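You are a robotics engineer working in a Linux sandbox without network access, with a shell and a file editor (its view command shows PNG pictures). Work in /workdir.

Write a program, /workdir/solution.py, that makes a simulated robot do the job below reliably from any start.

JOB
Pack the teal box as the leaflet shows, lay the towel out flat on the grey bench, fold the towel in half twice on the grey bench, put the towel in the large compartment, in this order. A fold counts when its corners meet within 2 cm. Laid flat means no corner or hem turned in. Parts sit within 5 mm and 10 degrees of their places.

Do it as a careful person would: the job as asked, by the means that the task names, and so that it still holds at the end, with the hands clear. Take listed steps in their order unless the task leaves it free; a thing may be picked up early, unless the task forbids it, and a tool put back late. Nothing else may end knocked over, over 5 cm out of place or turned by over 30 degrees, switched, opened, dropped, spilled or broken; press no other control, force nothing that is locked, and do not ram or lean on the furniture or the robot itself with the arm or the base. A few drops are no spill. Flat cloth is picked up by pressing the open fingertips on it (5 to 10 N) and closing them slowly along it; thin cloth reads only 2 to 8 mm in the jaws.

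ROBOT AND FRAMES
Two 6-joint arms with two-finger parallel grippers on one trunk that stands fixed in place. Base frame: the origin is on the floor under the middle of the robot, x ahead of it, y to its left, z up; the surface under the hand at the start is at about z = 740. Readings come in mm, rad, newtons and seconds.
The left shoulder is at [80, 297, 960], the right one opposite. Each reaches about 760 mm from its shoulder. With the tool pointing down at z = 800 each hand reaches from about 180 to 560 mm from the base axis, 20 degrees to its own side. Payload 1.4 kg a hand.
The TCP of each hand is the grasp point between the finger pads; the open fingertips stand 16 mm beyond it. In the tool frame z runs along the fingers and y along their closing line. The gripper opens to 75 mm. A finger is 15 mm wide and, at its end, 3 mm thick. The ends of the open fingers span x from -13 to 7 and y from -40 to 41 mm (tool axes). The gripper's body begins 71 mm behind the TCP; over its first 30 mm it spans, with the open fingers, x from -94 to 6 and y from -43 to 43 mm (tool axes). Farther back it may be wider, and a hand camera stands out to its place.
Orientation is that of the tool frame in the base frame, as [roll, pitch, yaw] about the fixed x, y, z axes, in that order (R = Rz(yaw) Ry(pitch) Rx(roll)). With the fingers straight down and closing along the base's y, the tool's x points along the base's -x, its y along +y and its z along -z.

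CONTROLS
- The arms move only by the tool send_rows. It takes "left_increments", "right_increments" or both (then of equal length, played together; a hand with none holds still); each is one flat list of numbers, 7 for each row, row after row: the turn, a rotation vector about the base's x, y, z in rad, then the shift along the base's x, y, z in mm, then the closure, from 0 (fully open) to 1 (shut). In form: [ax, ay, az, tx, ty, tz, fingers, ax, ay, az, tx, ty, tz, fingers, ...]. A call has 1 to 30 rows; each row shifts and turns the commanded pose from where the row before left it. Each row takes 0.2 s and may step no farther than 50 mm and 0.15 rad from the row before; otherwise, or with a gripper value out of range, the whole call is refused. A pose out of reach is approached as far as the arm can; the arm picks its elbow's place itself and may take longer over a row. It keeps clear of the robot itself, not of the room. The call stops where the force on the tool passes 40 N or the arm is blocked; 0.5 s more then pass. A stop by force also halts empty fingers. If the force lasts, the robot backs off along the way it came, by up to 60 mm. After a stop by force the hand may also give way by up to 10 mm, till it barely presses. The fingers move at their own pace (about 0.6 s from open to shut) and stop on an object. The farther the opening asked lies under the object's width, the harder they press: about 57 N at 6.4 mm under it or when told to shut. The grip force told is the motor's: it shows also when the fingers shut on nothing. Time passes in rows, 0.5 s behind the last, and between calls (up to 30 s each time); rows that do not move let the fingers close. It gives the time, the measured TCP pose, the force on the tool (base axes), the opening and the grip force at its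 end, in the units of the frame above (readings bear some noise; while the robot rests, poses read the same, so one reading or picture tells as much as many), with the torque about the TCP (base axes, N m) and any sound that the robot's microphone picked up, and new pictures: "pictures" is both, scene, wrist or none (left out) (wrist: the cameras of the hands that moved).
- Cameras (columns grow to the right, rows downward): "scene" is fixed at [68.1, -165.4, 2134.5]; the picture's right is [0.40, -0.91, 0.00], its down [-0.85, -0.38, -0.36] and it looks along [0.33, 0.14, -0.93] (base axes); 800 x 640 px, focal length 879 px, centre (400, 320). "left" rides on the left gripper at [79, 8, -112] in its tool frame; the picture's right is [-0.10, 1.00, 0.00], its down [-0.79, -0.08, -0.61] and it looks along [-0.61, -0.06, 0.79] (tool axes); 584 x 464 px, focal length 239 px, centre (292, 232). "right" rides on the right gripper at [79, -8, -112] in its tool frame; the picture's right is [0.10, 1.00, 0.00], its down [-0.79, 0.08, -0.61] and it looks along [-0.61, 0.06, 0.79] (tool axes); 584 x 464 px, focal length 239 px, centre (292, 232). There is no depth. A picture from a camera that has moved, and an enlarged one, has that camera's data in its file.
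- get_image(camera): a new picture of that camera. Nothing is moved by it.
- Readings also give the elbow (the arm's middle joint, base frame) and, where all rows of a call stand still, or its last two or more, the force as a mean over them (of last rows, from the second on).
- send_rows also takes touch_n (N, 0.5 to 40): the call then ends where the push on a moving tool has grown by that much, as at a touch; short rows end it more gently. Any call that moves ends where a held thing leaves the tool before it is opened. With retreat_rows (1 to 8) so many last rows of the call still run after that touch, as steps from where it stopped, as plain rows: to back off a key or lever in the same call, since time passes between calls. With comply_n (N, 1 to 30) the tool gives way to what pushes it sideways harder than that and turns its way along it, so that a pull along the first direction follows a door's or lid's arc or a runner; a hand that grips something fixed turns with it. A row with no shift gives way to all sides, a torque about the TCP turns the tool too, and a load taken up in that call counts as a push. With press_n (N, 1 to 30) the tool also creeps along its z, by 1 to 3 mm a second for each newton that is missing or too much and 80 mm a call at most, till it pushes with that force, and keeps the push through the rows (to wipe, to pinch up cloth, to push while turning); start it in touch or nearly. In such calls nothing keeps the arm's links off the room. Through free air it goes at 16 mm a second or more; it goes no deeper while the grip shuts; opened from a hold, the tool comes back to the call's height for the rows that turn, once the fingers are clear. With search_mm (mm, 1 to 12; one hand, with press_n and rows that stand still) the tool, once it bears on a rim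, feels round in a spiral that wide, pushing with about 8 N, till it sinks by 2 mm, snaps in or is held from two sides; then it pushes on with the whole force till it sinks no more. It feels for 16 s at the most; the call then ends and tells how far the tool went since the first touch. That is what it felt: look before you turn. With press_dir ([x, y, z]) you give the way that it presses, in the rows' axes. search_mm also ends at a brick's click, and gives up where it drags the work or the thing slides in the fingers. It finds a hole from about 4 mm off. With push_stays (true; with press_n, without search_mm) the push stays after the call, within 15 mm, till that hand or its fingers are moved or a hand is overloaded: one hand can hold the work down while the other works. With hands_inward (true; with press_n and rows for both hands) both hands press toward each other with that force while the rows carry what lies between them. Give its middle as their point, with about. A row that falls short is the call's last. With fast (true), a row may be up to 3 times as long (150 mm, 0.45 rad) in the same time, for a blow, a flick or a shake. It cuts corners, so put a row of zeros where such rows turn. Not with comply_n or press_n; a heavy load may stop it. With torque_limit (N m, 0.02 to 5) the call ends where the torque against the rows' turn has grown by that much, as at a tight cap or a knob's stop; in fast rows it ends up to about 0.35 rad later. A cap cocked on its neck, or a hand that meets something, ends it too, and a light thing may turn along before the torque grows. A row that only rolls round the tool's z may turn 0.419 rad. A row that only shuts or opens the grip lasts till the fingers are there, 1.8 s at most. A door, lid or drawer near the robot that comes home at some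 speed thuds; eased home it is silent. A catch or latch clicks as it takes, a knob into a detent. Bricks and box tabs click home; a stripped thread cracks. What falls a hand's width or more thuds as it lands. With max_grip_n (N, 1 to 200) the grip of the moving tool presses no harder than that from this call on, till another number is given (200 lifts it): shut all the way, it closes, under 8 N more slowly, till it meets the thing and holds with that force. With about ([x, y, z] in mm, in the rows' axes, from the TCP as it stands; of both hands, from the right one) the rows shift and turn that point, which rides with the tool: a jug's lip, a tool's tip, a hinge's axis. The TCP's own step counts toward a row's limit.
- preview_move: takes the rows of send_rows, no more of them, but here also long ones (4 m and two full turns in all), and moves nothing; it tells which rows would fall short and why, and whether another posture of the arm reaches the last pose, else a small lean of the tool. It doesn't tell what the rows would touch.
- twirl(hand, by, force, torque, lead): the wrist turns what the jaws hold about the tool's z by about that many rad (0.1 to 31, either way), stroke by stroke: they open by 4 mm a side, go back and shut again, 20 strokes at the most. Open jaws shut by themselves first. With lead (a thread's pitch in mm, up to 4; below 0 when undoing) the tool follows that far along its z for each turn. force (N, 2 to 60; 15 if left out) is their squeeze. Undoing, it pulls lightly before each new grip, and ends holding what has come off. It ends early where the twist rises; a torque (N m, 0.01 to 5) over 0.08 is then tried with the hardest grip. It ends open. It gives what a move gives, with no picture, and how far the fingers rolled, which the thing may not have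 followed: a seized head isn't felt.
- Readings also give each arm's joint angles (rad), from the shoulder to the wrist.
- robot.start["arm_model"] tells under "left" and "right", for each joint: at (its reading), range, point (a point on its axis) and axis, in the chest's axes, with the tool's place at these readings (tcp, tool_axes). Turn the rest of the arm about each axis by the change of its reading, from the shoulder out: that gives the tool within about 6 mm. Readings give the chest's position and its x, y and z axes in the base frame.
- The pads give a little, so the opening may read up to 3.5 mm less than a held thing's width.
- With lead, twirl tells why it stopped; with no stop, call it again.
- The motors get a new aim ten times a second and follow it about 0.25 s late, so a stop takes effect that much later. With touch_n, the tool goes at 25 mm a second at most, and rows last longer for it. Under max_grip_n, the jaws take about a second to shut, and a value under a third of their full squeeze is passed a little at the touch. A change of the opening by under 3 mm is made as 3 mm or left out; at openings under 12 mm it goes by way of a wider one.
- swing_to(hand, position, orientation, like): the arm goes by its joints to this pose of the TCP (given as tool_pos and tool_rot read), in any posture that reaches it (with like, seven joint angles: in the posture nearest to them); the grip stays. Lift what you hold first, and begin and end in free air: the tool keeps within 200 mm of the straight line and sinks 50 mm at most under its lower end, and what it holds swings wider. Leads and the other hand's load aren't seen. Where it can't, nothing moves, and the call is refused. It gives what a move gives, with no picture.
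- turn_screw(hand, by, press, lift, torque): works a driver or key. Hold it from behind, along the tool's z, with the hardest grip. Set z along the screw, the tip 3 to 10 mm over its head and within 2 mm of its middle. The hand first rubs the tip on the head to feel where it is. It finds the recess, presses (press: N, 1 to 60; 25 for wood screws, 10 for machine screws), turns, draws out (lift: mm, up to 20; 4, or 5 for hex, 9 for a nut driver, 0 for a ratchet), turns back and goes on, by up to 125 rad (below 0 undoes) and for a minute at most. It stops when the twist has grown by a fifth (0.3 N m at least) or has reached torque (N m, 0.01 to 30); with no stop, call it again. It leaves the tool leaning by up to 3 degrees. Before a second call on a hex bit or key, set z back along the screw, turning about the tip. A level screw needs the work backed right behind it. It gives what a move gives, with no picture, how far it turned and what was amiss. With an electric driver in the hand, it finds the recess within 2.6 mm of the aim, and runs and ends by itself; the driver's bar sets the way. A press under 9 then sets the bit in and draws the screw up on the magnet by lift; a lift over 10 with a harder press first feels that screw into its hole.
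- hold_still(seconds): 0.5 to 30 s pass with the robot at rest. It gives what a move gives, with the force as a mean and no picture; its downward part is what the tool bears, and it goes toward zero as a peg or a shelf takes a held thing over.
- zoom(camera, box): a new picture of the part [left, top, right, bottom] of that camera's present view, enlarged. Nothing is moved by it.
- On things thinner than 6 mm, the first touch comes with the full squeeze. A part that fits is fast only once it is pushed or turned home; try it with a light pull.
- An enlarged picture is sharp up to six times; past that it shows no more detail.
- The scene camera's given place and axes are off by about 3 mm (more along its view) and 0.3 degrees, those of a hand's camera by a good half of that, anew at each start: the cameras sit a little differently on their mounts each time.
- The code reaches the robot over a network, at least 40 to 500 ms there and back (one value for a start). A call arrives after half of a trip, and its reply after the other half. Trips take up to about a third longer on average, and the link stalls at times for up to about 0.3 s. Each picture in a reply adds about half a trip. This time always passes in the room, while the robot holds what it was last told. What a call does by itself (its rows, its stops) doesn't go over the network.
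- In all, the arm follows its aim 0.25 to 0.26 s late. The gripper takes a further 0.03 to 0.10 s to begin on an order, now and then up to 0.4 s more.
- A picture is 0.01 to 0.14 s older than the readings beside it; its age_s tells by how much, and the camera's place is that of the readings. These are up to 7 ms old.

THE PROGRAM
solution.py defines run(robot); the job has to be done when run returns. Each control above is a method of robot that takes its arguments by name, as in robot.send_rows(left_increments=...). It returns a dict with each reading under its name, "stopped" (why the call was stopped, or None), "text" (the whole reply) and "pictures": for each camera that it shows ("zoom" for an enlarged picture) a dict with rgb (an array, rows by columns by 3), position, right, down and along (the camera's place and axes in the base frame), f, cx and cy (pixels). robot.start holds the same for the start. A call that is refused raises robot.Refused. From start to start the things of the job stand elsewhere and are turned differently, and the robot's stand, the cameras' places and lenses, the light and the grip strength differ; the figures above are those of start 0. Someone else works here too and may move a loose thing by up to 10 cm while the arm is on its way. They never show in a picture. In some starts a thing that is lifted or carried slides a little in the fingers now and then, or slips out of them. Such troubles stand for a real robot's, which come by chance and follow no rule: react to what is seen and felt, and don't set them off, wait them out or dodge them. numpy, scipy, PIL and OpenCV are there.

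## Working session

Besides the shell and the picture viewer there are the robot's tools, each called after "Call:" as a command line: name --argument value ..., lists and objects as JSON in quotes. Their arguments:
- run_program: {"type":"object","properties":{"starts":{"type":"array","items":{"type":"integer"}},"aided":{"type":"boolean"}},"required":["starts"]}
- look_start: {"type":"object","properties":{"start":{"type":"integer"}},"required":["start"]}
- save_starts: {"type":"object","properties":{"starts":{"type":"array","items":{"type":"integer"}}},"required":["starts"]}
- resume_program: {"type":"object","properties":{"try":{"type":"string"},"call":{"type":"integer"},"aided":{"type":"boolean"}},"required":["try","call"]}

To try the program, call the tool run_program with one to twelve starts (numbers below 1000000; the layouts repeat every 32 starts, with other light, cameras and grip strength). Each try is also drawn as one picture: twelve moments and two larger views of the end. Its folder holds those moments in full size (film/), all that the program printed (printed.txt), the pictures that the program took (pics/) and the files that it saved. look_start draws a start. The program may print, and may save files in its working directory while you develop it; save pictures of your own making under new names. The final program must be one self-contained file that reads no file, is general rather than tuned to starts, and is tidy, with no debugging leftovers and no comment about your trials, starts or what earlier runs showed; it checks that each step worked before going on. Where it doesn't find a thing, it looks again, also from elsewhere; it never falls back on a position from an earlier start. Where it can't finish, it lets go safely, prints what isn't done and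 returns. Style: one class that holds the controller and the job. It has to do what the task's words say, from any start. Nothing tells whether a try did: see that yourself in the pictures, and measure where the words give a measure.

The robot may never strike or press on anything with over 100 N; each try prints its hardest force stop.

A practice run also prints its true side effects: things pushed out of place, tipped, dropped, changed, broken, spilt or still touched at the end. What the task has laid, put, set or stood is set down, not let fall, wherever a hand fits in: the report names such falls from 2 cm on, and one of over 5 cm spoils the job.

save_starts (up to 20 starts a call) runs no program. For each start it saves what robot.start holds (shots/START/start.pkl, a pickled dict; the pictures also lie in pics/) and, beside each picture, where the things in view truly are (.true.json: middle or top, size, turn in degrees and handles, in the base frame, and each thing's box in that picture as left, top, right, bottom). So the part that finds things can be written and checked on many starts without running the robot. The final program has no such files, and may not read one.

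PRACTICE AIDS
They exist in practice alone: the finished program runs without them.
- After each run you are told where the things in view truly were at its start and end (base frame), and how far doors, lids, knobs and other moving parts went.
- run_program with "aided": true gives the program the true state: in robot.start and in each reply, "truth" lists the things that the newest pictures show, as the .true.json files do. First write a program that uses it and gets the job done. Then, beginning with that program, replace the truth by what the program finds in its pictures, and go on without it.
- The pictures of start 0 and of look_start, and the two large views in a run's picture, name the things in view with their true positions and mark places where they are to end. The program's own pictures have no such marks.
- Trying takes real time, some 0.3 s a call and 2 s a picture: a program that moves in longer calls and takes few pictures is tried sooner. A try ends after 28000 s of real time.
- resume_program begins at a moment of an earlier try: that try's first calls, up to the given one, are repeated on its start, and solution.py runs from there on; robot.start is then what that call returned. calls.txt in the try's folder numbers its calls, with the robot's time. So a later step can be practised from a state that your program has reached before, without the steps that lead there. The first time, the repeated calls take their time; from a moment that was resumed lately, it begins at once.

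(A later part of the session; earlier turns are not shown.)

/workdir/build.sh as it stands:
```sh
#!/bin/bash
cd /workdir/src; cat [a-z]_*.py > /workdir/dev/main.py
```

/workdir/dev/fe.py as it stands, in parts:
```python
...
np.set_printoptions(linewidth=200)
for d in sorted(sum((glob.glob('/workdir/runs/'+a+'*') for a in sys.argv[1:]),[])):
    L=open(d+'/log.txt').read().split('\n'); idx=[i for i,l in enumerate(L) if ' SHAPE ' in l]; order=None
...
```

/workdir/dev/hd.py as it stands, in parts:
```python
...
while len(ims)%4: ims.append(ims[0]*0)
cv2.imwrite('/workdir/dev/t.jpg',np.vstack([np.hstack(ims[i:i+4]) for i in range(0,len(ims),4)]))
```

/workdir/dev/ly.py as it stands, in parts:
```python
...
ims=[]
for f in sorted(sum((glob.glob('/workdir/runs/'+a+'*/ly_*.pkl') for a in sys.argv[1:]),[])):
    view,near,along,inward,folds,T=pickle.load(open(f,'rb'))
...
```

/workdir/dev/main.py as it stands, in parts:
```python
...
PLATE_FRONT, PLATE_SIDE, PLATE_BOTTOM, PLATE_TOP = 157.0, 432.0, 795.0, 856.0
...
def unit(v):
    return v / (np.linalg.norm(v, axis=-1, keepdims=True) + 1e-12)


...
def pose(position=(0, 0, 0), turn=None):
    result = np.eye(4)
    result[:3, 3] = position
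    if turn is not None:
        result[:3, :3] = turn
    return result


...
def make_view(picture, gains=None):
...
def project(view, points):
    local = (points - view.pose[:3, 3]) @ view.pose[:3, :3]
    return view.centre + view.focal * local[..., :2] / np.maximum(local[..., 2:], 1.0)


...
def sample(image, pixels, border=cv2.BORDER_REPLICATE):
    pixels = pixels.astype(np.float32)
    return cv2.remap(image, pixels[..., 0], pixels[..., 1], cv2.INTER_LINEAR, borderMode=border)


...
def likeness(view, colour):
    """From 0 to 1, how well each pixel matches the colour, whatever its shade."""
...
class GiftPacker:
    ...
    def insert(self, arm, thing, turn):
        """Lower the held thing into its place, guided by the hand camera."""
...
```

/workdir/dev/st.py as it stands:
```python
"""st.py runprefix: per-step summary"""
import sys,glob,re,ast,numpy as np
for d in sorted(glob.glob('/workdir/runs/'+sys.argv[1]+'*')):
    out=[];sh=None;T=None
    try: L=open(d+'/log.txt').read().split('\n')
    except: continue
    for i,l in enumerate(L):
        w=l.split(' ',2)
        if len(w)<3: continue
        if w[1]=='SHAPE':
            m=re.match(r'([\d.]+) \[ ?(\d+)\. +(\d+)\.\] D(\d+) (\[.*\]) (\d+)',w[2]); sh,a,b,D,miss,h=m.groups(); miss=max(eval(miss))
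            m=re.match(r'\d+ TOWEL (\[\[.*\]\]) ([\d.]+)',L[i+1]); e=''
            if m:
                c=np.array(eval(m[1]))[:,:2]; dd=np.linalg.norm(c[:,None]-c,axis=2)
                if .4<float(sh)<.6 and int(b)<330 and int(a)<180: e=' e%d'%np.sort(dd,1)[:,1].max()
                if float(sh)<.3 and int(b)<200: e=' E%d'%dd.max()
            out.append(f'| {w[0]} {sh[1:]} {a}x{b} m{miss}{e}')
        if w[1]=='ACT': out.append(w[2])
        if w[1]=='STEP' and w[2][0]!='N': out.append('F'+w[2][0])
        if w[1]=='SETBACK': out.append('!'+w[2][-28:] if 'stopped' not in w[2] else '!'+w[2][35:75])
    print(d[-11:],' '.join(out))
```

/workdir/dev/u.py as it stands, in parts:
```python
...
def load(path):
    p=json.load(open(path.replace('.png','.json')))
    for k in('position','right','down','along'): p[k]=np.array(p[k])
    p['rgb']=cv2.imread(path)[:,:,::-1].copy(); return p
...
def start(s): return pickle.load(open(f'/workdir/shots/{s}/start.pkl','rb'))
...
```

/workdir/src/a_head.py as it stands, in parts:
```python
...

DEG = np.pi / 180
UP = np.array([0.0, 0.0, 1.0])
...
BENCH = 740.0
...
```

```bash
cd /workdir && sed -i 's/^DEG = np.pi \/ 180/P = {}  #dbg\nDEG = np.pi \/ 180/' src/a_head.py && ./build.sh && cat > dev/ly2.py <<'EOF'
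import sys,glob,pickle; sys.path.insert(0,'/workdir/dev')
from main import *
np.set_printoptions(precision=1,suppress=True)
def top_corner(view, corner, axes, z):
    cells = np.moveaxis(np.indices((100, 100)), 0, -1) - 25
    pixels = project(view, np.dstack([corner + cells @ axes, np.full((100, 100), z)]))
    cloth = sample(likeness(view, 'towel'), pixels) > 0.4
    shade = cv2.GaussianBlur(np.log(sample(view.image.mean(2), pixels) + 4), (0, 0), 0.7)
    found = []
    for inside, light in ((cloth, shade), (cloth.T, shade.T)):
        pass
    return cloth, shade
ims=[]
for f in sorted(sum((glob.glob('/workdir/runs/'+a+'*/ly_*.pkl') for a in sys.argv[1:]),[])):
    view,near,along,inward,folds,T=pickle.load(open(f,'rb'))
    z=BENCH+20+4*(folds==3)
    cloth,shade=top_corner(view,near,np.array([along,inward]),z)
    du=np.roll(shade,-1,0)-np.roll(shade,1,0); dv=np.roll(shade,-1,1)-np.roll(shade,1,1)
    a=np.dstack([np.clip(128+du*600,0,255),np.clip(128+dv*600,0,255),np.clip(128+dv*600,0,255)])*(0.4+0.6*cloth[...,None])
    im=cv2.resize(np.uint8(a[::-1,::-1]),None,fx=2.2,fy=2.2)
    T=np.array(T); E=np.linalg.norm(T[:,None,:2]-T[:,:2],axis=2).max()
    cv2.putText(im,f[14:].replace('_start','s').replace('/ly','')[:-4],(2,14),0,.45,(0,255,255),1); cv2.putText(im,'E%d'%E,(2,34),0,.6,(0,255,255),2)
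    ims.append(im)
while len(ims)%8: ims.append(ims[0]*0)
cv2.imwrite('/workdir/dev/t.jpg',np.vstack([np.hstack(ims[i:i+8]) for i in range(0,len(ims),8)]))
EOF
python dev/ly2.py 049 050 051
```

```text
(no output)
```

View /workdir/dev/t.jpg

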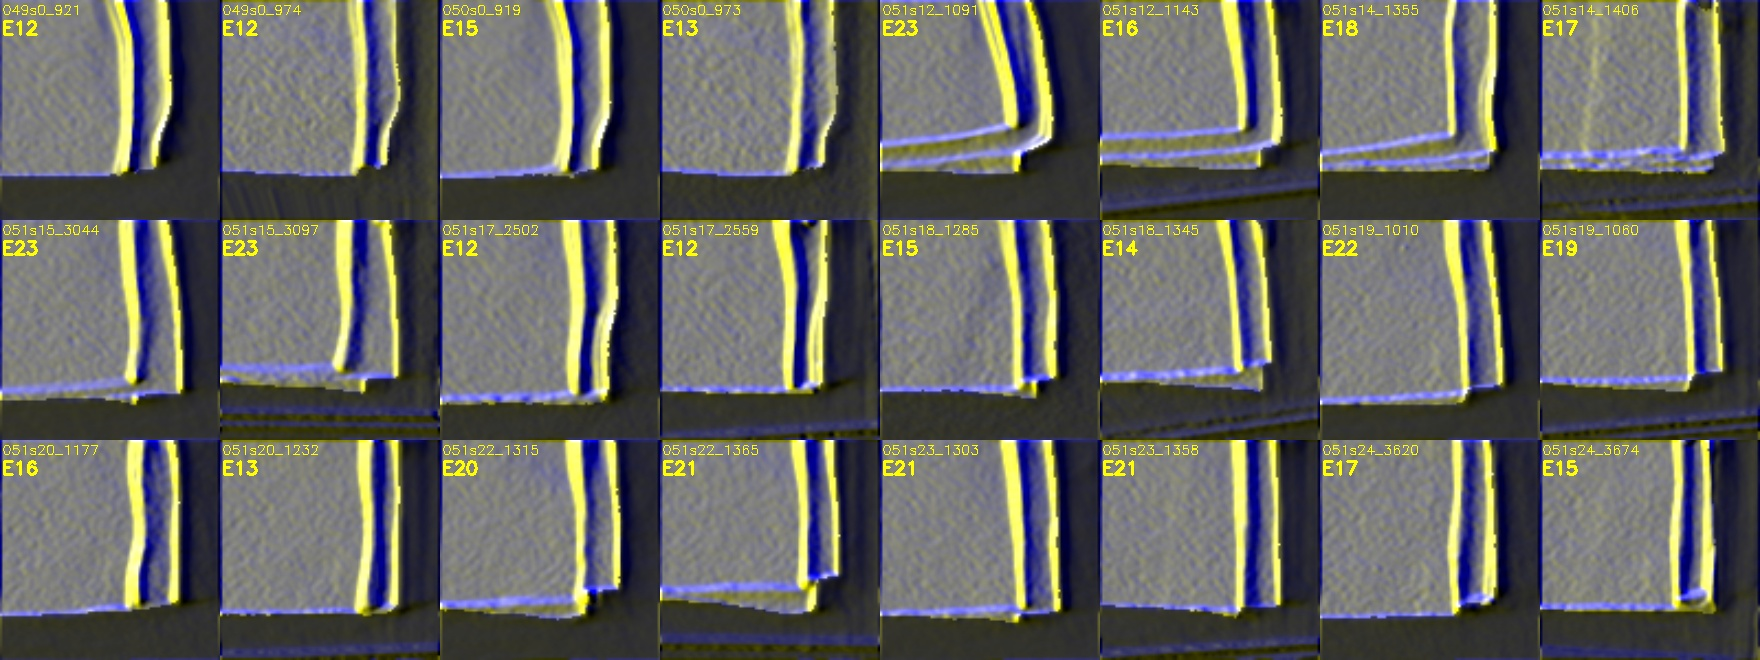

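```bash
cd /workdir && cat > dev/ly2.py <<'EOF'
import sys,glob,pickle; sys.path.insert(0,'/workdir/dev')
from main import *
np.set_printoptions(precision=1,suppress=True)
def corner_spread(view, corner, axes, z):
    cells = np.moveaxis(np.indices((90, 90)), 0, -1) - 25
    pixels = project(view, np.dstack([corner + cells @ axes, np.full((90, 90), z)]))
    cloth = sample(likeness(view, 'towel'), pixels) > 0.4
    shade = cv2.GaussianBlur(np.log(sample(view.image.mean(2), pixels) + 4), (0, 0), 0.9)
    smooth = cloth & (np.hypot(*np.gradient(shade)) < TH)
    smooth = cv2.morphologyEx(np.uint8(smooth), cv2.MORPH_OPEN, np.ones((5, 5)))
    count, labels, stats, _ = cv2.connectedComponentsWithStats(smooth, connectivity=4)
    top = cells[labels == 1 + stats[1:, 4].argmax()]
    near = top[top.sum(1) < top.sum(1).min() + 10]
    tip = near.min(0) - 3
    outer = cells[cloth & (cells < tip + 10).all(2)]
    far = outer[np.linalg.norm(outer - tip, axis=1).argmax()]
    return tip, far, outer.min(0)-tip, cloth, labels == 1 + stats[1:, 4].argmax()
TH=float(sys.argv[1])
ims=[]
for f in sorted(sum((glob.glob('/workdir/runs/'+a+'*/ly_*.pkl') for a in sys.argv[2:]),[])):
    view,near,along,inward,folds,T=pickle.load(open(f,'rb'))
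    z=BENCH+20+4*(folds==3)
    tip,far,m,cloth,top=corner_spread(view,near,np.array([along,inward]),z)
    im=cv2.resize(np.uint8(cloth*90+top*120)[::-1,::-1],None,fx=2,fy=2)
    T=np.array(T); E=np.linalg.norm(T[:,None,:2]-T[:,:2],axis=2).max()
    T=T[np.argsort(-T[:,2])]; k=int(T[1,1]>T[0,1]); R=(np.delete(T,k,0)-T[k])[:,:2]@np.array([along,inward]).T
    print(f[14:-4].ljust(22),'E%d'%E,'D%d'%np.linalg.norm(R,axis=1).max(),'meas %.0f'%np.linalg.norm(far-tip),far-tip,m,R.round().tolist())
    ims.append(im)
while len(ims)%8: ims.append(ims[0]*0)
cv2.imwrite('/workdir/dev/t.jpg',np.vstack([np.hstack(ims[i:i+8]) for i in range(0,len(ims),8)]))
EOF
python dev/ly2.py 0.025 049 050 051
```

```text
049_start0/ly_921      E12 D11 meas 17 [  9 -15] [  1 -15] [[2.0, -11.0], [-1.0, 1.0], [3.0, -5.0]]
049_start0/ly_974      E12 D12 meas 15 [  8 -13] [  1 -13] [[5.0, -11.0], [3.0, -8.0], [5.0, -9.0]]
050_start0/ly_919      E15 D11 meas 17 [  9 -15] [ -2 -15] [[0.0, -12.0], [-2.0, 3.0], [2.0, -3.0]]
050_start0/ly_973      E13 D12 meas 17 [  9 -14] [  0 -14] [[5.0, -12.0], [3.0, -1.0], [6.0, -9.0]]
051_start12/ly_1091    E23 D18 meas 22 [  8 -21] [-17 -21] [[-4.0, -14.0], [-18.0, 4.0], [-13.0, 2.0]]
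051_start12/ly_1143    E16 D16 meas 20 [  9 -18] [-16 -18] [[-5.0, -16.0], [-15.0, -5.0], [-9.0, -4.0]]
051_start14/ly_1355    E18 D18 meas 21 [-14 -16] [-15 -19] [[-7.0, -17.0], [-12.0, -13.0], [-14.0, -11.0]]
051_start14/ly_1406    E17 D17 meas 19 [  9 -17] [-10 -18] [[-1.0, -17.0], [-6.0, -11.0], [-7.0, -7.0]]
051_start15/ly_3044    E23 D19 meas 24 [  9 -22] [ -9 -22] [[-4.0, -19.0], [-8.0, 4.0], [-3.0, 0.0]]
051_start15/ly_3097    E23 D23 meas 26 [  9 -24] [-11 -24] [[-2.0, -23.0], [-8.0, -7.0], [0.0, -9.0]]
051_start17/ly_2502    E12 D12 meas 19 [  9 -17] [ -3 -17] [[1.0, -12.0], [-3.0, -8.0], [-3.0, -5.0]]
051_start17/ly_2559    E12 D12 meas 17 [  9 -15] [ -1 -15] [[2.0, -12.0], [2.0, -11.0], [0.0, -6.0]]
051_start18/ly_1285    E15 D15 meas 19 [  9 -17] [ -4 -17] [[5.0, -14.0], [-3.0, -2.0], [8.0, -6.0]]
051_start18/ly_1345    E14 D14 meas 17 [  9 -15] [ -9 -15] [[3.0, -14.0], [-8.0, -7.0], [-1.0, -6.0]]
051_start19/ly_1010    E22 D15 meas 19 [  9 -17] [ -3 -17] [[4.0, -15.0], [-4.0, 6.0], [-2.0, 6.0]]
051_start19/ly_1060    E19 D13 meas 17 [  9 -14] [ -5 -14] [[4.0, -13.0], [-4.0, 5.0], [-2.0, 6.0]]
051_start20/ly_1177    E16 D16 meas 24 [  9 -22] [ -1 -22] [[3.0, -16.0], [4.0, -10.0], [6.0, -9.0]]
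051_start20/ly_1232    E13 D13 meas 18 [  9 -16] [ -1 -16] [[4.0, -13.0], [2.0, -10.0], [4.0, -7.0]]
051_start22/ly_1315    E20 D20 meas 20 [  9 -18] [ -8 -18] [[5.0, -3.0], [13.0, -16.0], [6.0, -5.0]]
051_start22/ly_1365    E21 D16 meas 18 [  9 -16] [-12 -16] [[8.0, -14.0], [-9.0, -1.0], [-6.0, -1.0]]
051_start23/ly_1303    E21 D14 meas 20 [  9 -18] [ -5 -18] [[-1.0, -14.0], [-6.0, 7.0], [1.0, 5.0]]
051_start23/ly_1358    E21 D17 meas 20 [  9 -18] [ -3 -18] [[3.0, -17.0], [-3.0, 4.0], [5.0, -7.0]]
051_start24/ly_3620    E17 D17 meas 19 [  9 -17] [  1 -17] [[9.0, -15.0], [9.0, -10.0], [8.0, -11.0]]
051_start24/ly_3674    E15 D15 meas 20 [  9 -18] [ -2 -18] [[7.0, -13.0], [4.0, -11.0], [0.0, -14.0]]
```

View /workdir/dev/t.jpg

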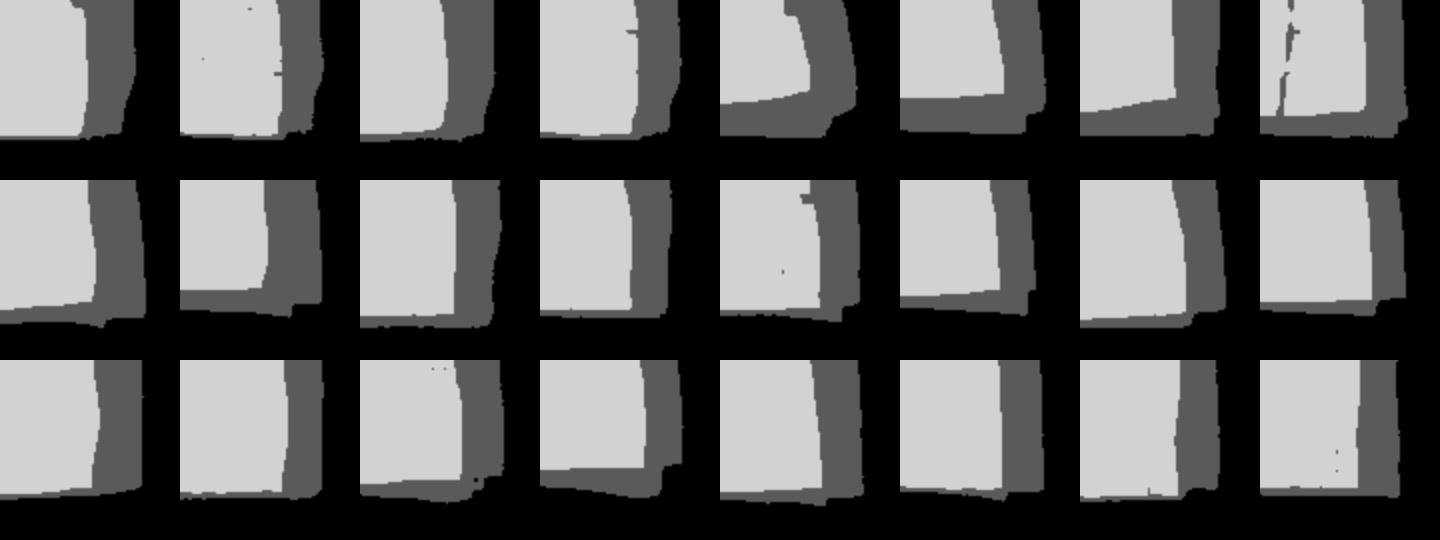

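```bash
cd /workdir && sed -i 's/tip = near.min(0) - 3/tip = near.min(0) - (3, 5)/; s/(cells < tip + 10)/(cells < tip + 6)/' dev/ly2.py && for t in 0.025 0.032 0.04; do python dev/ly2.py $t 049 050 051 | awk '{printf "%s/%s:%s ", $2,$3,$5}'; echo; done; python dev/st.py 051 | cut -c1-600
```

```text
E12/D11:14 E12/D12:9 E15/D11:14 E13/D12:12 E23/D18:19 E16/D16:17 E18/D18:20 E17/D17:17 E23/D19:21 E23/D23:23 E12/D12:16 E12/D12:14 E15/D15:15 E14/D14:14 E22/D15:12 E19/D13:13 E16/D16:21 E13/D13:15 E20/D20:16 E21/D16:15 E21/D14:17 E21/D17:17 E17/D17:7 E15/D15:17 
E12/D11:14 E12/D12:9 E15/D11:14 E13/D12:12 E23/D18:18 E16/D16:17 E18/D18:19 E17/D17:17 E23/D19:21 E23/D23:23 E12/D12:15 E12/D12:14 E15/D15:15 E14/D14:14 E22/D15:11 E19/D13:13 E16/D16:21 E13/D13:15 E20/D20:9 E21/D16:14 E21/D14:17 E21/D17:17 E17/D17:7 E15/D15:17 
E12/D11:14 E12/D12:9 E15/D11:14 E13/D12:11 E23/D18:18 E16/D16:17 E18/D18:19 E17/D17:17 E23/D19:21 E23/D23:23 E12/D12:15 E12/D12:14 E15/D15:13 E14/D14:14 E22/D15:11 E19/D13:13 E16/D16:20 E13/D13:15 E20/D20:9 E21/D16:12 E21/D14:17 E21/D17:17 E17/D17:7 E15/D15:17 
051_start12 | 446 .19 135x215 m66 draw | 483 .28 161x251 m71 draw | 525 .39 159x290 m72 draw | 569 .37 151x372 m83 diag | 611 .48 193x380 m118 diag | 661 .47 197x423 m146 tri !he fingers caught two layers | 702 .46 197x409 m134 tri !he fingers caught two layers | 742 .48 200x408 m133 draw | 789 .39 164x385 m115 diag | 842 .49 202x419 m145 tri !gers did not catch the towel | 882 .50 205x413 m142 tri | 940 .96 299x300 m28 open-1 | 1000 .97 298x301 m8 F0 | 1052 .49 150x300 m8 e13 F1 | 1086 .24 148x160 m14 E23 F2 | 1138 .24 151x153 m10 E16
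051_start14 ! 5 (left hand): the held thing left the  ! 8 (left hand): the held thing left the  | 461 .20 140x223 m86 draw | 503 .31 149x253 m77 draw | 541 .32 162x283 m66 draw | 578 .33 156x286 m72 draw | 615 .45 182x336 m123 draw | 653 .44 166x381 m104 diag | 698 .44 201x406 m138 tri | 761 .45 202x396 m138 tri !he fingers caught two layers | 798 .45 196x395 m135 draw | 843 .42 182x382 m112 diag | 886 .45 207x392 m136 tri !he fingers caught two layers | 922 .44 200x393 m132 tri !he fingers caught two layers | 954 .43 194x392 m131 draw | 991 .42 215x299 m144 draw | 1027 .37 146x303 m42 draw | 
051_start15 | 477 .21 150x236 m93 draw | 515 .33 152x298 m80 draw | 554 .40 144x358 m76 draw | 597 .55 198x390 m101 diag | 641 .44 206x403 m139 tri !he fingers caught two layers | 685 .44 195x397 m132 tri !he fingers caught two layers | 725 .44 192x399 m131 draw | 769 .41 168x377 m109 diag | 814 .44 197x402 m142 tri !he fingers caught two layers | 851 .44 194x395 m132 tri !he fingers caught two layers | 895 .44 197x388 m131 draw | 944 .45 188x346 m94 draw | 986 .41 159x356 m88 draw | 1025 .52 165x392 m75 diag | 1070 .45 204x403 m138 tri !he fingers caught two layers | 1109 .45 200x399 m134 tri
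051_start17 !he inlay is not where it was | 494 .21 135x230 m79 draw | 538 .28 146x277 m50 draw | 587 .42 152x334 m70 draw | 631 .31 156x285 m75 draw | 679 .42 148x360 m68 draw | 724 .37 136x379 m79 diag | 772 .46 199x421 m146 tri !he fingers caught two layers | 821 .45 190x418 m137 tri | 891 .81 289x295 m48 open1 | 945 .84 293x298 m39 open1 | 1000 .87 295x299 m33 open-1p | 1065 .93 298x298 m10 F0 | 1125 .49 157x298 m28 e17 draw | 1176 .32 148x273 m64 draw | 1215 .37 161x255 m60 draw | 1258 .32 119x292 m25 draw | 1308 .37 210x252 m97 draw | 1355 .32 138x301 m70 draw | 1399 .33 137x284 m47 draw
051_start18 ! arm does not reach that far ! arm does not reach that far ! arm does not reach that far ! arm does not reach that far ! arm does not reach that far ! arm does not reach that far ! arm does not reach that far ! arm does not reach that far ! arm does not reach that far ! arm does not reach that far ! arm does not reach that far | 801 .21 140x236 m88 draw | 842 .34 125x348 m70 draw | 893 .42 162x368 m97 diag | 942 .44 192x397 m138 tri !gers did not catch the towel | 988 .44 196x385 m133 tri | 1063 .71 285x293 m93 open1 | 1128 .94 298x300 m17 open1 | 1181 .96 298x299 m9 F0 | 1239 .48
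051_start19 | 429 .22 147x227 m93 draw | 470 .37 150x308 m71 draw | 516 .44 182x270 m66 draw | 558 .59 192x404 m80 diag | 600 .44 202x405 m139 tri | 664 .47 275x294 m188 tri | 723 .49 281x292 m189 draw | 759 .47 173x374 m92 diag | 808 .42 194x404 m140 tri | 862 .94 298x300 m14 open-1 | 916 .98 298x302 m9 F0 | 971 .48 148x300 m4 e5 F1 | 1005 .24 147x159 m16 E22 F2 | 1056 .23 150x153 m10 E19
051_start20 | 443 .19 143x214 m73 draw | 488 .32 143x321 m66 draw | 528 .29 109x324 m47 draw | 567 .55 171x385 m78 diag | 611 .44 202x398 m134 tri !he fingers caught two layers | 650 .43 193x398 m130 tri !he fingers caught two layers | 691 .43 191x396 m128 draw | 736 .40 155x397 m102 diag | 780 .46 200x397 m127 tri !he fingers caught two layers | 820 .46 198x390 m128 tri !he fingers caught two layers | 864 .45 197x388 m128 draw | 904 .36 160x371 m100 diag | 950 .48 191x402 m117 tri | 1019 .83 286x297 m31 open-1 | 1081 .97 299x300 m7 F0 | 1138 .47 146x298 m4 e19 F1 | 1172 .23 145x153 m12 E16 F2
051_start22 | 436 .20 142x231 m92 draw | 477 .27 135x275 m60 draw | 517 .31 134x297 m68 draw | 552 .30 122x273 m41 draw | 599 .28 146x263 m70 draw | 642 .21 99x243 m22 draw | 686 .30 131x269 m36 draw | 729 .33 134x289 m50 draw | 771 .36 165x282 m81 draw | 811 .25 159x208 m70 draw | 855 .26 155x206 m49 draw | 892 .32 157x345 m102 draw | 937 .28 128x325 m74 draw | 982 .24 125x265 m48 draw | 1023 .28 135x269 m47 draw | 1063 .22 118x218 m43 draw | 1109 .40 148x386 m56 diag | 1155 .49 205x421 m145 tri | 1222 .95 298x300 m9 F0 | 1276 .48 149x300 m8 e8 F1 | 1310 .25 155x155 m14 E20 F2 | 1361 .25 152x
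051_start23 | 419 .20 143x238 m95 draw | 467 .30 158x297 m90 draw | 513 .44 187x293 m73 draw | 562 .43 185x291 m71 draw | 604 .26 128x295 m74 draw | 646 .35 146x355 m61 draw | 687 .37 142x366 m78 diag | 735 .45 190x425 m141 tri | 801 .46 203x419 m147 tri | 863 .47 204x418 m147 draw | 901 .38 177x369 m101 diag | 952 .49 200x422 m147 tri | 1014 .49 207x415 m142 tri !he fingers caught two layers | 1049 .49 204x413 m138 draw | 1090 .39 148x388 m103 diag | 1138 .47 200x419 m145 tri | 1200 .95 298x299 m9 F0 | 1260 .48 147x297 m6 e8 F1 | 1299 .24 148x158 m16 E21 F2 | 1353 .23 148x149 m11 E21
051_start24 | 446 .21 140x233 m90 draw | 488 .35 162x298 m81 draw | 534 .36 136x340 m57 draw | 572 .40 149x367 m83 draw | 616 .40 151x372 m85 diag | 670 .54 270x331 m169 tri | 734 .97 299x301 m24 open-1 | 783 .97 297x303 m19 open1 | 834 .97 299x301 m24 open-1 | 887 .97 296x301 m15 open-1 | 946 .96 297x303 m22 open1p | 991 .91 294x296 m37 draw !gers did not catch the towel | 1028 .93 297x297 m36 draw | 1065 .40 142x362 m68 draw | 1104 .33 157x334 m81 draw | 1151 .28 139x266 m45 draw | 1192 .47 202x265 m65 draw | 1229 .44 172x339 m88 draw | 1271 .58 199x400 m90 diag | 1313 .43 200x404 m137 tri !
```

```bash
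cd /workdir && ls shots | tr '\n' ' '; cat > dev/cov.py <<'EOF'
import sys,glob,pickle,json; sys.path.insert(0,'/workdir/dev')
from main import *
for n in sorted(map(int,__import__('os').listdir('/workdir/shots'))):
    st=pickle.load(open(f'/workdir/shots/{n}/start.pkl','rb')); v=make_view(st['pictures']['scene'])
    T=json.load(open(glob.glob(f'/workdir/shots/{n}/pics/*scene*.true.json')[0])); T=T if isinstance(T,list) else T.get('things',T)
    b=[t for t in T if 'teal' in t['name'] or t['name'].endswith('box')][0]; x,y=(b.get('centre') or b.get('middle') or b.get('top'))[:2]
    near=max(x-175,PLATE_FRONT+58); fold=np.clip(-50,y-510,y-330); lane=np.clip(0,y-465,y-360)
    def marg(p):
        u=project(v,np.array(p,float)); return min(u.min(),(v.size-u).min())*np.linalg.norm(np.array(p)-v.pose[:3,3])/v.focal
    print(n,'box %d %d near %d fold %d lane %d'%(x,y,near,fold,lane),'slant %.2f'%unit(v.pose[:3,3]-(near+150,lane,740))[2],'cam',v.pose[:3,3].round(),'margins nr %d fr %d  lane-r %d'%(marg((near,fold-150,745)),marg((near+320,fold-150,745)),marg((near+60,lane-240,745))))
EOF
python dev/cov.py; grep -h TOWEL runs/051_start24/log.txt | sed -n 7,11p
```

```text
0 1 10 11 12 13 14 15 16 17 18 19 2 20 21 22 23 24 25 26 27 28 29 3 30 31 4 5 6 7 8 9 0 box 440 380 near 265 fold -50 lane 0 slant 0.96 cam [  68. -165. 2134.] margins nr 159 fr 431  lane-r 201
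1 box 490 330 near 315 fold -50 lane -30 slant 0.68 cam [ 395.  749. 1459.] margins nr 452 fr 438  lane-r 425
2 box 390 430 near 215 fold -50 lane 0 slant 0.98 cam [ 217.  139. 1842.] margins nr 313 fr 337  lane-r 277
3 box 490 480 near 315 fold -30 lane 15 slant 0.96 cam [  93. -171. 2105.] margins nr 92 fr 361  lane-r 122
4 box 490 380 near 315 fold -50 lane 0 slant 0.98 cam [ 300.  -94. 1825.] margins nr 152 fr 354  lane-r 172
5 box 440 430 near 265 fold -50 lane 0 slant 0.97 cam [  58.  112. 2180.] margins nr 368 fr 354  lane-r 338
6 box 390 380 near 215 fold -50 lane 0 slant 0.97 cam [ 117.  -63. 1851.] margins nr 181 fr 387  lane-r 220
7 box 390 330 near 215 fold -50 lane -30 slant 0.95 cam [ -42. -192. 2120.] margins nr 190 fr 482  lane-r 228
8 box 440 280 near 265 fold -50 lane -80 slant 0.99 cam [ 260.  -61. 1838.] margins nr 292 fr 384  lane-r 351
9 box 390 480 near 215 fold -30 lane 15 slant 0.65 cam [ 279.  882. 1488.] margins nr 420 fr 390  lane-r 397
10 box 440 380 near 265 fold -50 lane 0 slant 0.79 cam [ 225.  646. 1606.] margins nr 461 fr 384  lane-r 426
11 box 390 380 near 215 fold -50 lane 0 slant 0.94 cam [ -76. -185. 2098.] margins nr 177 fr 456  lane-r 223
12 box 490 330 near 315 fold -50 lane -30 slant 0.98 cam [ 243. -120. 1851.] margins nr 207 fr 420  lane-r 240
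13 box 490 430 near 315 fold -50 lane 0 slant 0.99 cam [ 317. -104. 1834.] margins nr 111 fr 262  lane-r 97
14 box 390 430 near 215 fold -50 lane 0 slant 0.94 cam [ -74. -243. 2137.] margins nr 18 fr 290  lane-r 42
15 box 390 380 near 215 fold -50 lane 0 slant 0.98 cam [ 141.  -67. 1834.] margins nr 229 fr 426  lane-r 279
16 box 490 280 near 315 fold -50 lane -80 slant 0.99 cam [ 331. -156. 1838.] margins nr 209 fr 476  lane-r 217
17 box 395 555 near 220 fold 45 lane 90 slant 0.98 cam [ 171.  220. 1816.] margins nr 287 fr 308  lane-r 288
18 box 490 380 near 315 fold -50 lane 0 slant 0.98 cam [ 288.  123. 1879.] margins nr 411 fr 413  lane-r 371
19 box 440 380 near 265 fold -50 lane 0 slant 0.97 cam [ 203. -190. 1817.] margins nr 88 fr 326  lane-r 98
20 box 390 330 near 215 fold -50 lane -30 slant 0.94 cam [ -46. -269. 2105.] margins nr 163 fr 459  lane-r 185
21 box 440 280 near 265 fold -50 lane -80 slant 0.68 cam [ 331.  701. 1476.] margins nr 474 fr 452  lane-r 428
22 box 440 380 near 265 fold -50 lane 0 slant 0.96 cam [ 148. -149. 1790.] margins nr 114 fr 356  lane-r 154
23 box 440 430 near 265 fold -50 lane 0 slant 0.94 cam [  33. -281. 2092.] margins nr 50 fr 327  lane-r 77
24 box 440 430 near 265 fold -50 lane 0 slant 0.98 cam [ 249. -132. 1809.] margins nr -34 fr 237  lane-r -13
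25 box 440 430 near 265 fold -50 lane 0 slant 0.97 cam [ 173.  104. 1847.] margins nr 292 fr 311  lane-r 257
26 box 440 330 near 265 fold -50 lane -30 slant 0.95 cam [  60. -306. 2113.] margins nr 124 fr 405  lane-r 135
27 box 440 330 near 265 fold -50 lane -30 slant 0.96 cam [ 2.000e+00 -1.110e+02  2.126e+03] margins nr 231 fr 487  lane-r 282
734 TOWEL [[569, 99, 744], [273, 90, 743], [277, -196, 743], [571, -200, 743]] 1.0 752.0
783 TOWEL [[578, 95, 744], [284, 93, 744], [289, -203, 743], [584, -195, 743]] 0.99 750.0
834 TOWEL [[569, 99, 744], [274, 91, 743], [277, -196, 743], [571, -200, 743]] 1.0 750.0
887 TOWEL [[581, 97, 743], [289, 99, 744], [290, -196, 743], [583, -191, 743]] 1.0 750.0
946 TOWEL [[577, 87, 744], [284, 91, 744], [289, -205, 743], [583, -197, 743]] 1.0 750.0Traceback (most recent call last):
  File "/workdir/dev/cov.py", line 6, in <module>
    b=[t for t in T if 'teal' in t['name'] or t['name'].endswith('box')][0]; x,y=(b.get('centre') or b.get('middle') or b.get('top'))[:2]
      ~~~~~~~~~~~~~~~~~~~~~~~~~~~~~~~~~~~~~~~~~~~~~~~~~~~~~~~~~~~~~~~~~~^^^
IndexError: list index out of range
```

```bash
cd /workdir && sed -i "s/b=\[t for t in T.*\[0\]; x,y=/b=([t for t in T if t['name']=='teal box'] or [dict(centre=(440,380))])[0]; x,y=/" dev/cov.py && python dev/cov.py | sed -n '18p;29,32p'; python - <<'EOF'
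import json,glob
for n in (17,28):
    T=json.load(open(glob.glob(f'/workdir/shots/{n}/pics/*scene*.true.json')[0])); T=T if isinstance(T,list) else T.get('things',T)
    print(n,[(t['name'],t.get('centre')) for t in T])
EOF
cat src/e_ctl.py | sed -n 1,45p
```

```text
17 box 390 330 near 215 fold -50 lane -30 slant 0.96 cam [ 171.  220. 1816.] margins nr 209 fr 274  lane-r 191
28 box 440 380 near 265 fold -50 lane 0 slant 0.98 cam [ 173.   68. 1844.] margins nr 289 fr 458  lane-r 354
29 box 390 280 near 215 fold -50 lane -80 slant 0.94 cam [ -18. -418. 2110.] margins nr 206 fr 473  lane-r 179
30 box 340 430 near 215 fold -50 lane 0 slant 0.49 cam [ 300.  976. 1286.] margins nr 484 fr 486  lane-r 478
31 box 340 380 near 215 fold -50 lane 0 slant 0.97 cam [ 165. -146. 1820.] margins nr 127 fr 219  lane-r 115
17 [('foam inlay', [533.0, 82.0, 750.0]), ('orange lotion bottle', [196.0, 20.0, 772.0]), ('blue lotion bottle', [442.0, 63.0, 772.0]), ('green lotion bottle', [427.0, 127.0, 772.0]), ('red lotion bottle', [333.0, 47.0, 772.0]), ('purple wrapped soap', [343.0, 134.0, 762.0]), ('pink wrapped soap', [411.0, 175.0, 762.0]), ('cream wrapped soap', [247.0, 175.0, 762.0]), ('towel', [433.0, -145.0, 761.0]), ('large compartment', None), ('white mailer right inner wall', [260.0, 571.0, 741.0]), ('white mailer right wall top', [260.0, 605.0, 741.0]), ('pink sample box', [395.0, 555.0, 748.0]), ('white mailer right outer wall', [260.0, 640.0, 741.0]), ('teal box', [390.0, 330.0, 758.0]), ('white mailer right front ear', [173.0, 650.0, 741.0])]
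28 [('foam inlay', [635.0, 95.0, 750.0]), ('orange lotion bottle', [380.0, 117.0, 772.0]), ('blue lotion bottle', [532.0, 101.0, 772.0]), ('green lotion bottle', [720.0, 146.0, 772.0]), ('red lotion bottle', [490.0, 186.0, 772.0]), ('purple wrapped soap', [552.0, 175.0, 762.0]), ('pink wrapped soap', [337.0, 63.0, 762.0]), ('cream wrapped soap', [434.0, 164.0, 762.0]), ('towel', [469.0, -142.0, 762.0]), ('grey bench', None), ('large compartment', None), ('white mailer right inner wall', [360.0, 571.0, 741.0]), ('white mailer right wall top', [360.0, 605.0, 741.0]), ('white mailer right front ear', [273.0, 650.0, 741.0]), ('white mailer right outer wall', [360.0, 640.0, 741.0]), ('white mailer right back ear', [447.0, 650.0, 741.0])]


class Setback(Exception):
    """A step did not go as meant; the job looks at the bench again and goes on from there."""


class GiftPacker:
    def __init__(self, robot):
        self.robot, start = robot, robot.start
        self.things = {name: new_thing(name, name) for name in ('box', 'inlay')}
        self.things.update({name: new_thing(name, entry[0]) for name, entry in LEAFLET.items()})
        self.box, self.inlay = self.things['box'], self.things['inlay']
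        self.scene, self.scene_lift = make_view(start['pictures']['scene']), 0.0
        self.cloth, self.ground = np.zeros((2, *MAP_SHAPE), bool)
        self.arms = {}
        for hand in HANDS:
            arm = measure_arm(start['arm_model'][hand], np.array(start['chest position']))
            vars(arm).update(hand=hand, errors=np.zeros(12), doubt=np.diag(ARM_DOUBT ** 2),
                             residual=pose(), lag=FRICTION_LAG.copy(), opening=OPEN, held=None,
                             calibrated=False)
            self.arms[hand] = arm
        self.read(start)
        for hand, arm in self.arms.items():
            arm.command = arm.q
            view = make_view(start['pictures'][hand])
            arm.mount, arm.gains = np.linalg.inv(forward(arm, arm.q)) @ view.pose, view.gains
        self.site = self.obstacles = self.folds = self.last_grip = None
        self.tries, self.misses = collections.Counter(), 0
        self.truth = None  #dbg

    # ------------------------------------------------------------ moving

    def read(self, reply):
        self.reply = reply
        for hand, arm in self.arms.items():
            roll, pitch, yaw = reply[hand + '_tool_rot']
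            turn = rotation(UP * yaw) @ rotation((0, pitch, 0)) @ rotation((roll, 0, 0))
            arm.q = inverse(arm, pose(reply[hand + '_tool_pos'], turn))
            arm.width = reply[hand + '_width']

    @staticmethod
    def modelled_tool(arm, errors):
        q = arm.q + errors[:6] - give(arm.command - arm.q)
        return shifted(forward(arm, q), errors[6:9])
```

```bash
cd /workdir && grep -H OUTER runs/049*/log.txt runs/050*/log.txt runs/051*/log.txt | cut -c6-100; grep -l "'left'\|lz" /dev/null; for n in 1 9 10 21 30; do ls -d runs/*_start$n 2>/dev/null | tr '\n' ' '; done
```

```text
049_start0/log.txt:910 OUTER -2.0 8.0
050_start0/log.txt:908 OUTER -2.0 11.79
051_start12/log.txt:1081 OUTER 1.96 18.0
051_start14/log.txt:1345 OUTER -1.0 1.93
051_start15/log.txt:3033 OUTER -1.8 20.04
051_start17/log.txt:2491 OUTER -0.01 3.01
051_start18/log.txt:1273 OUTER -0.22 12.72
051_start19/log.txt:1000 OUTER 0.95 22.03
051_start20/log.txt:1166 OUTER -1.02 8.0
051_start22/log.txt:1305 OUTER 0.35 14.54
051_start23/log.txt:1293 OUTER 0.0 21.0
051_start24/log.txt:3610 OUTER -6.88 4.0
runs/002_start1 runs/010_start1 runs/011_start1 runs/012_start1 runs/013_start1 runs/015_start1 runs/017_start1 runs/036_start1 runs/045_start1 runs/047_start1 runs/019_start9 runs/036_start9 runs/045_start9 runs/045_start10 runs/046_start10 runs/047_start10 runs/010_start21 runs/045_start21 runs/009_start30 runs/010_start30 runs/017_start30 runs/018_start30 runs/019_start30 runs/036_start30 runs/045_start30 
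```

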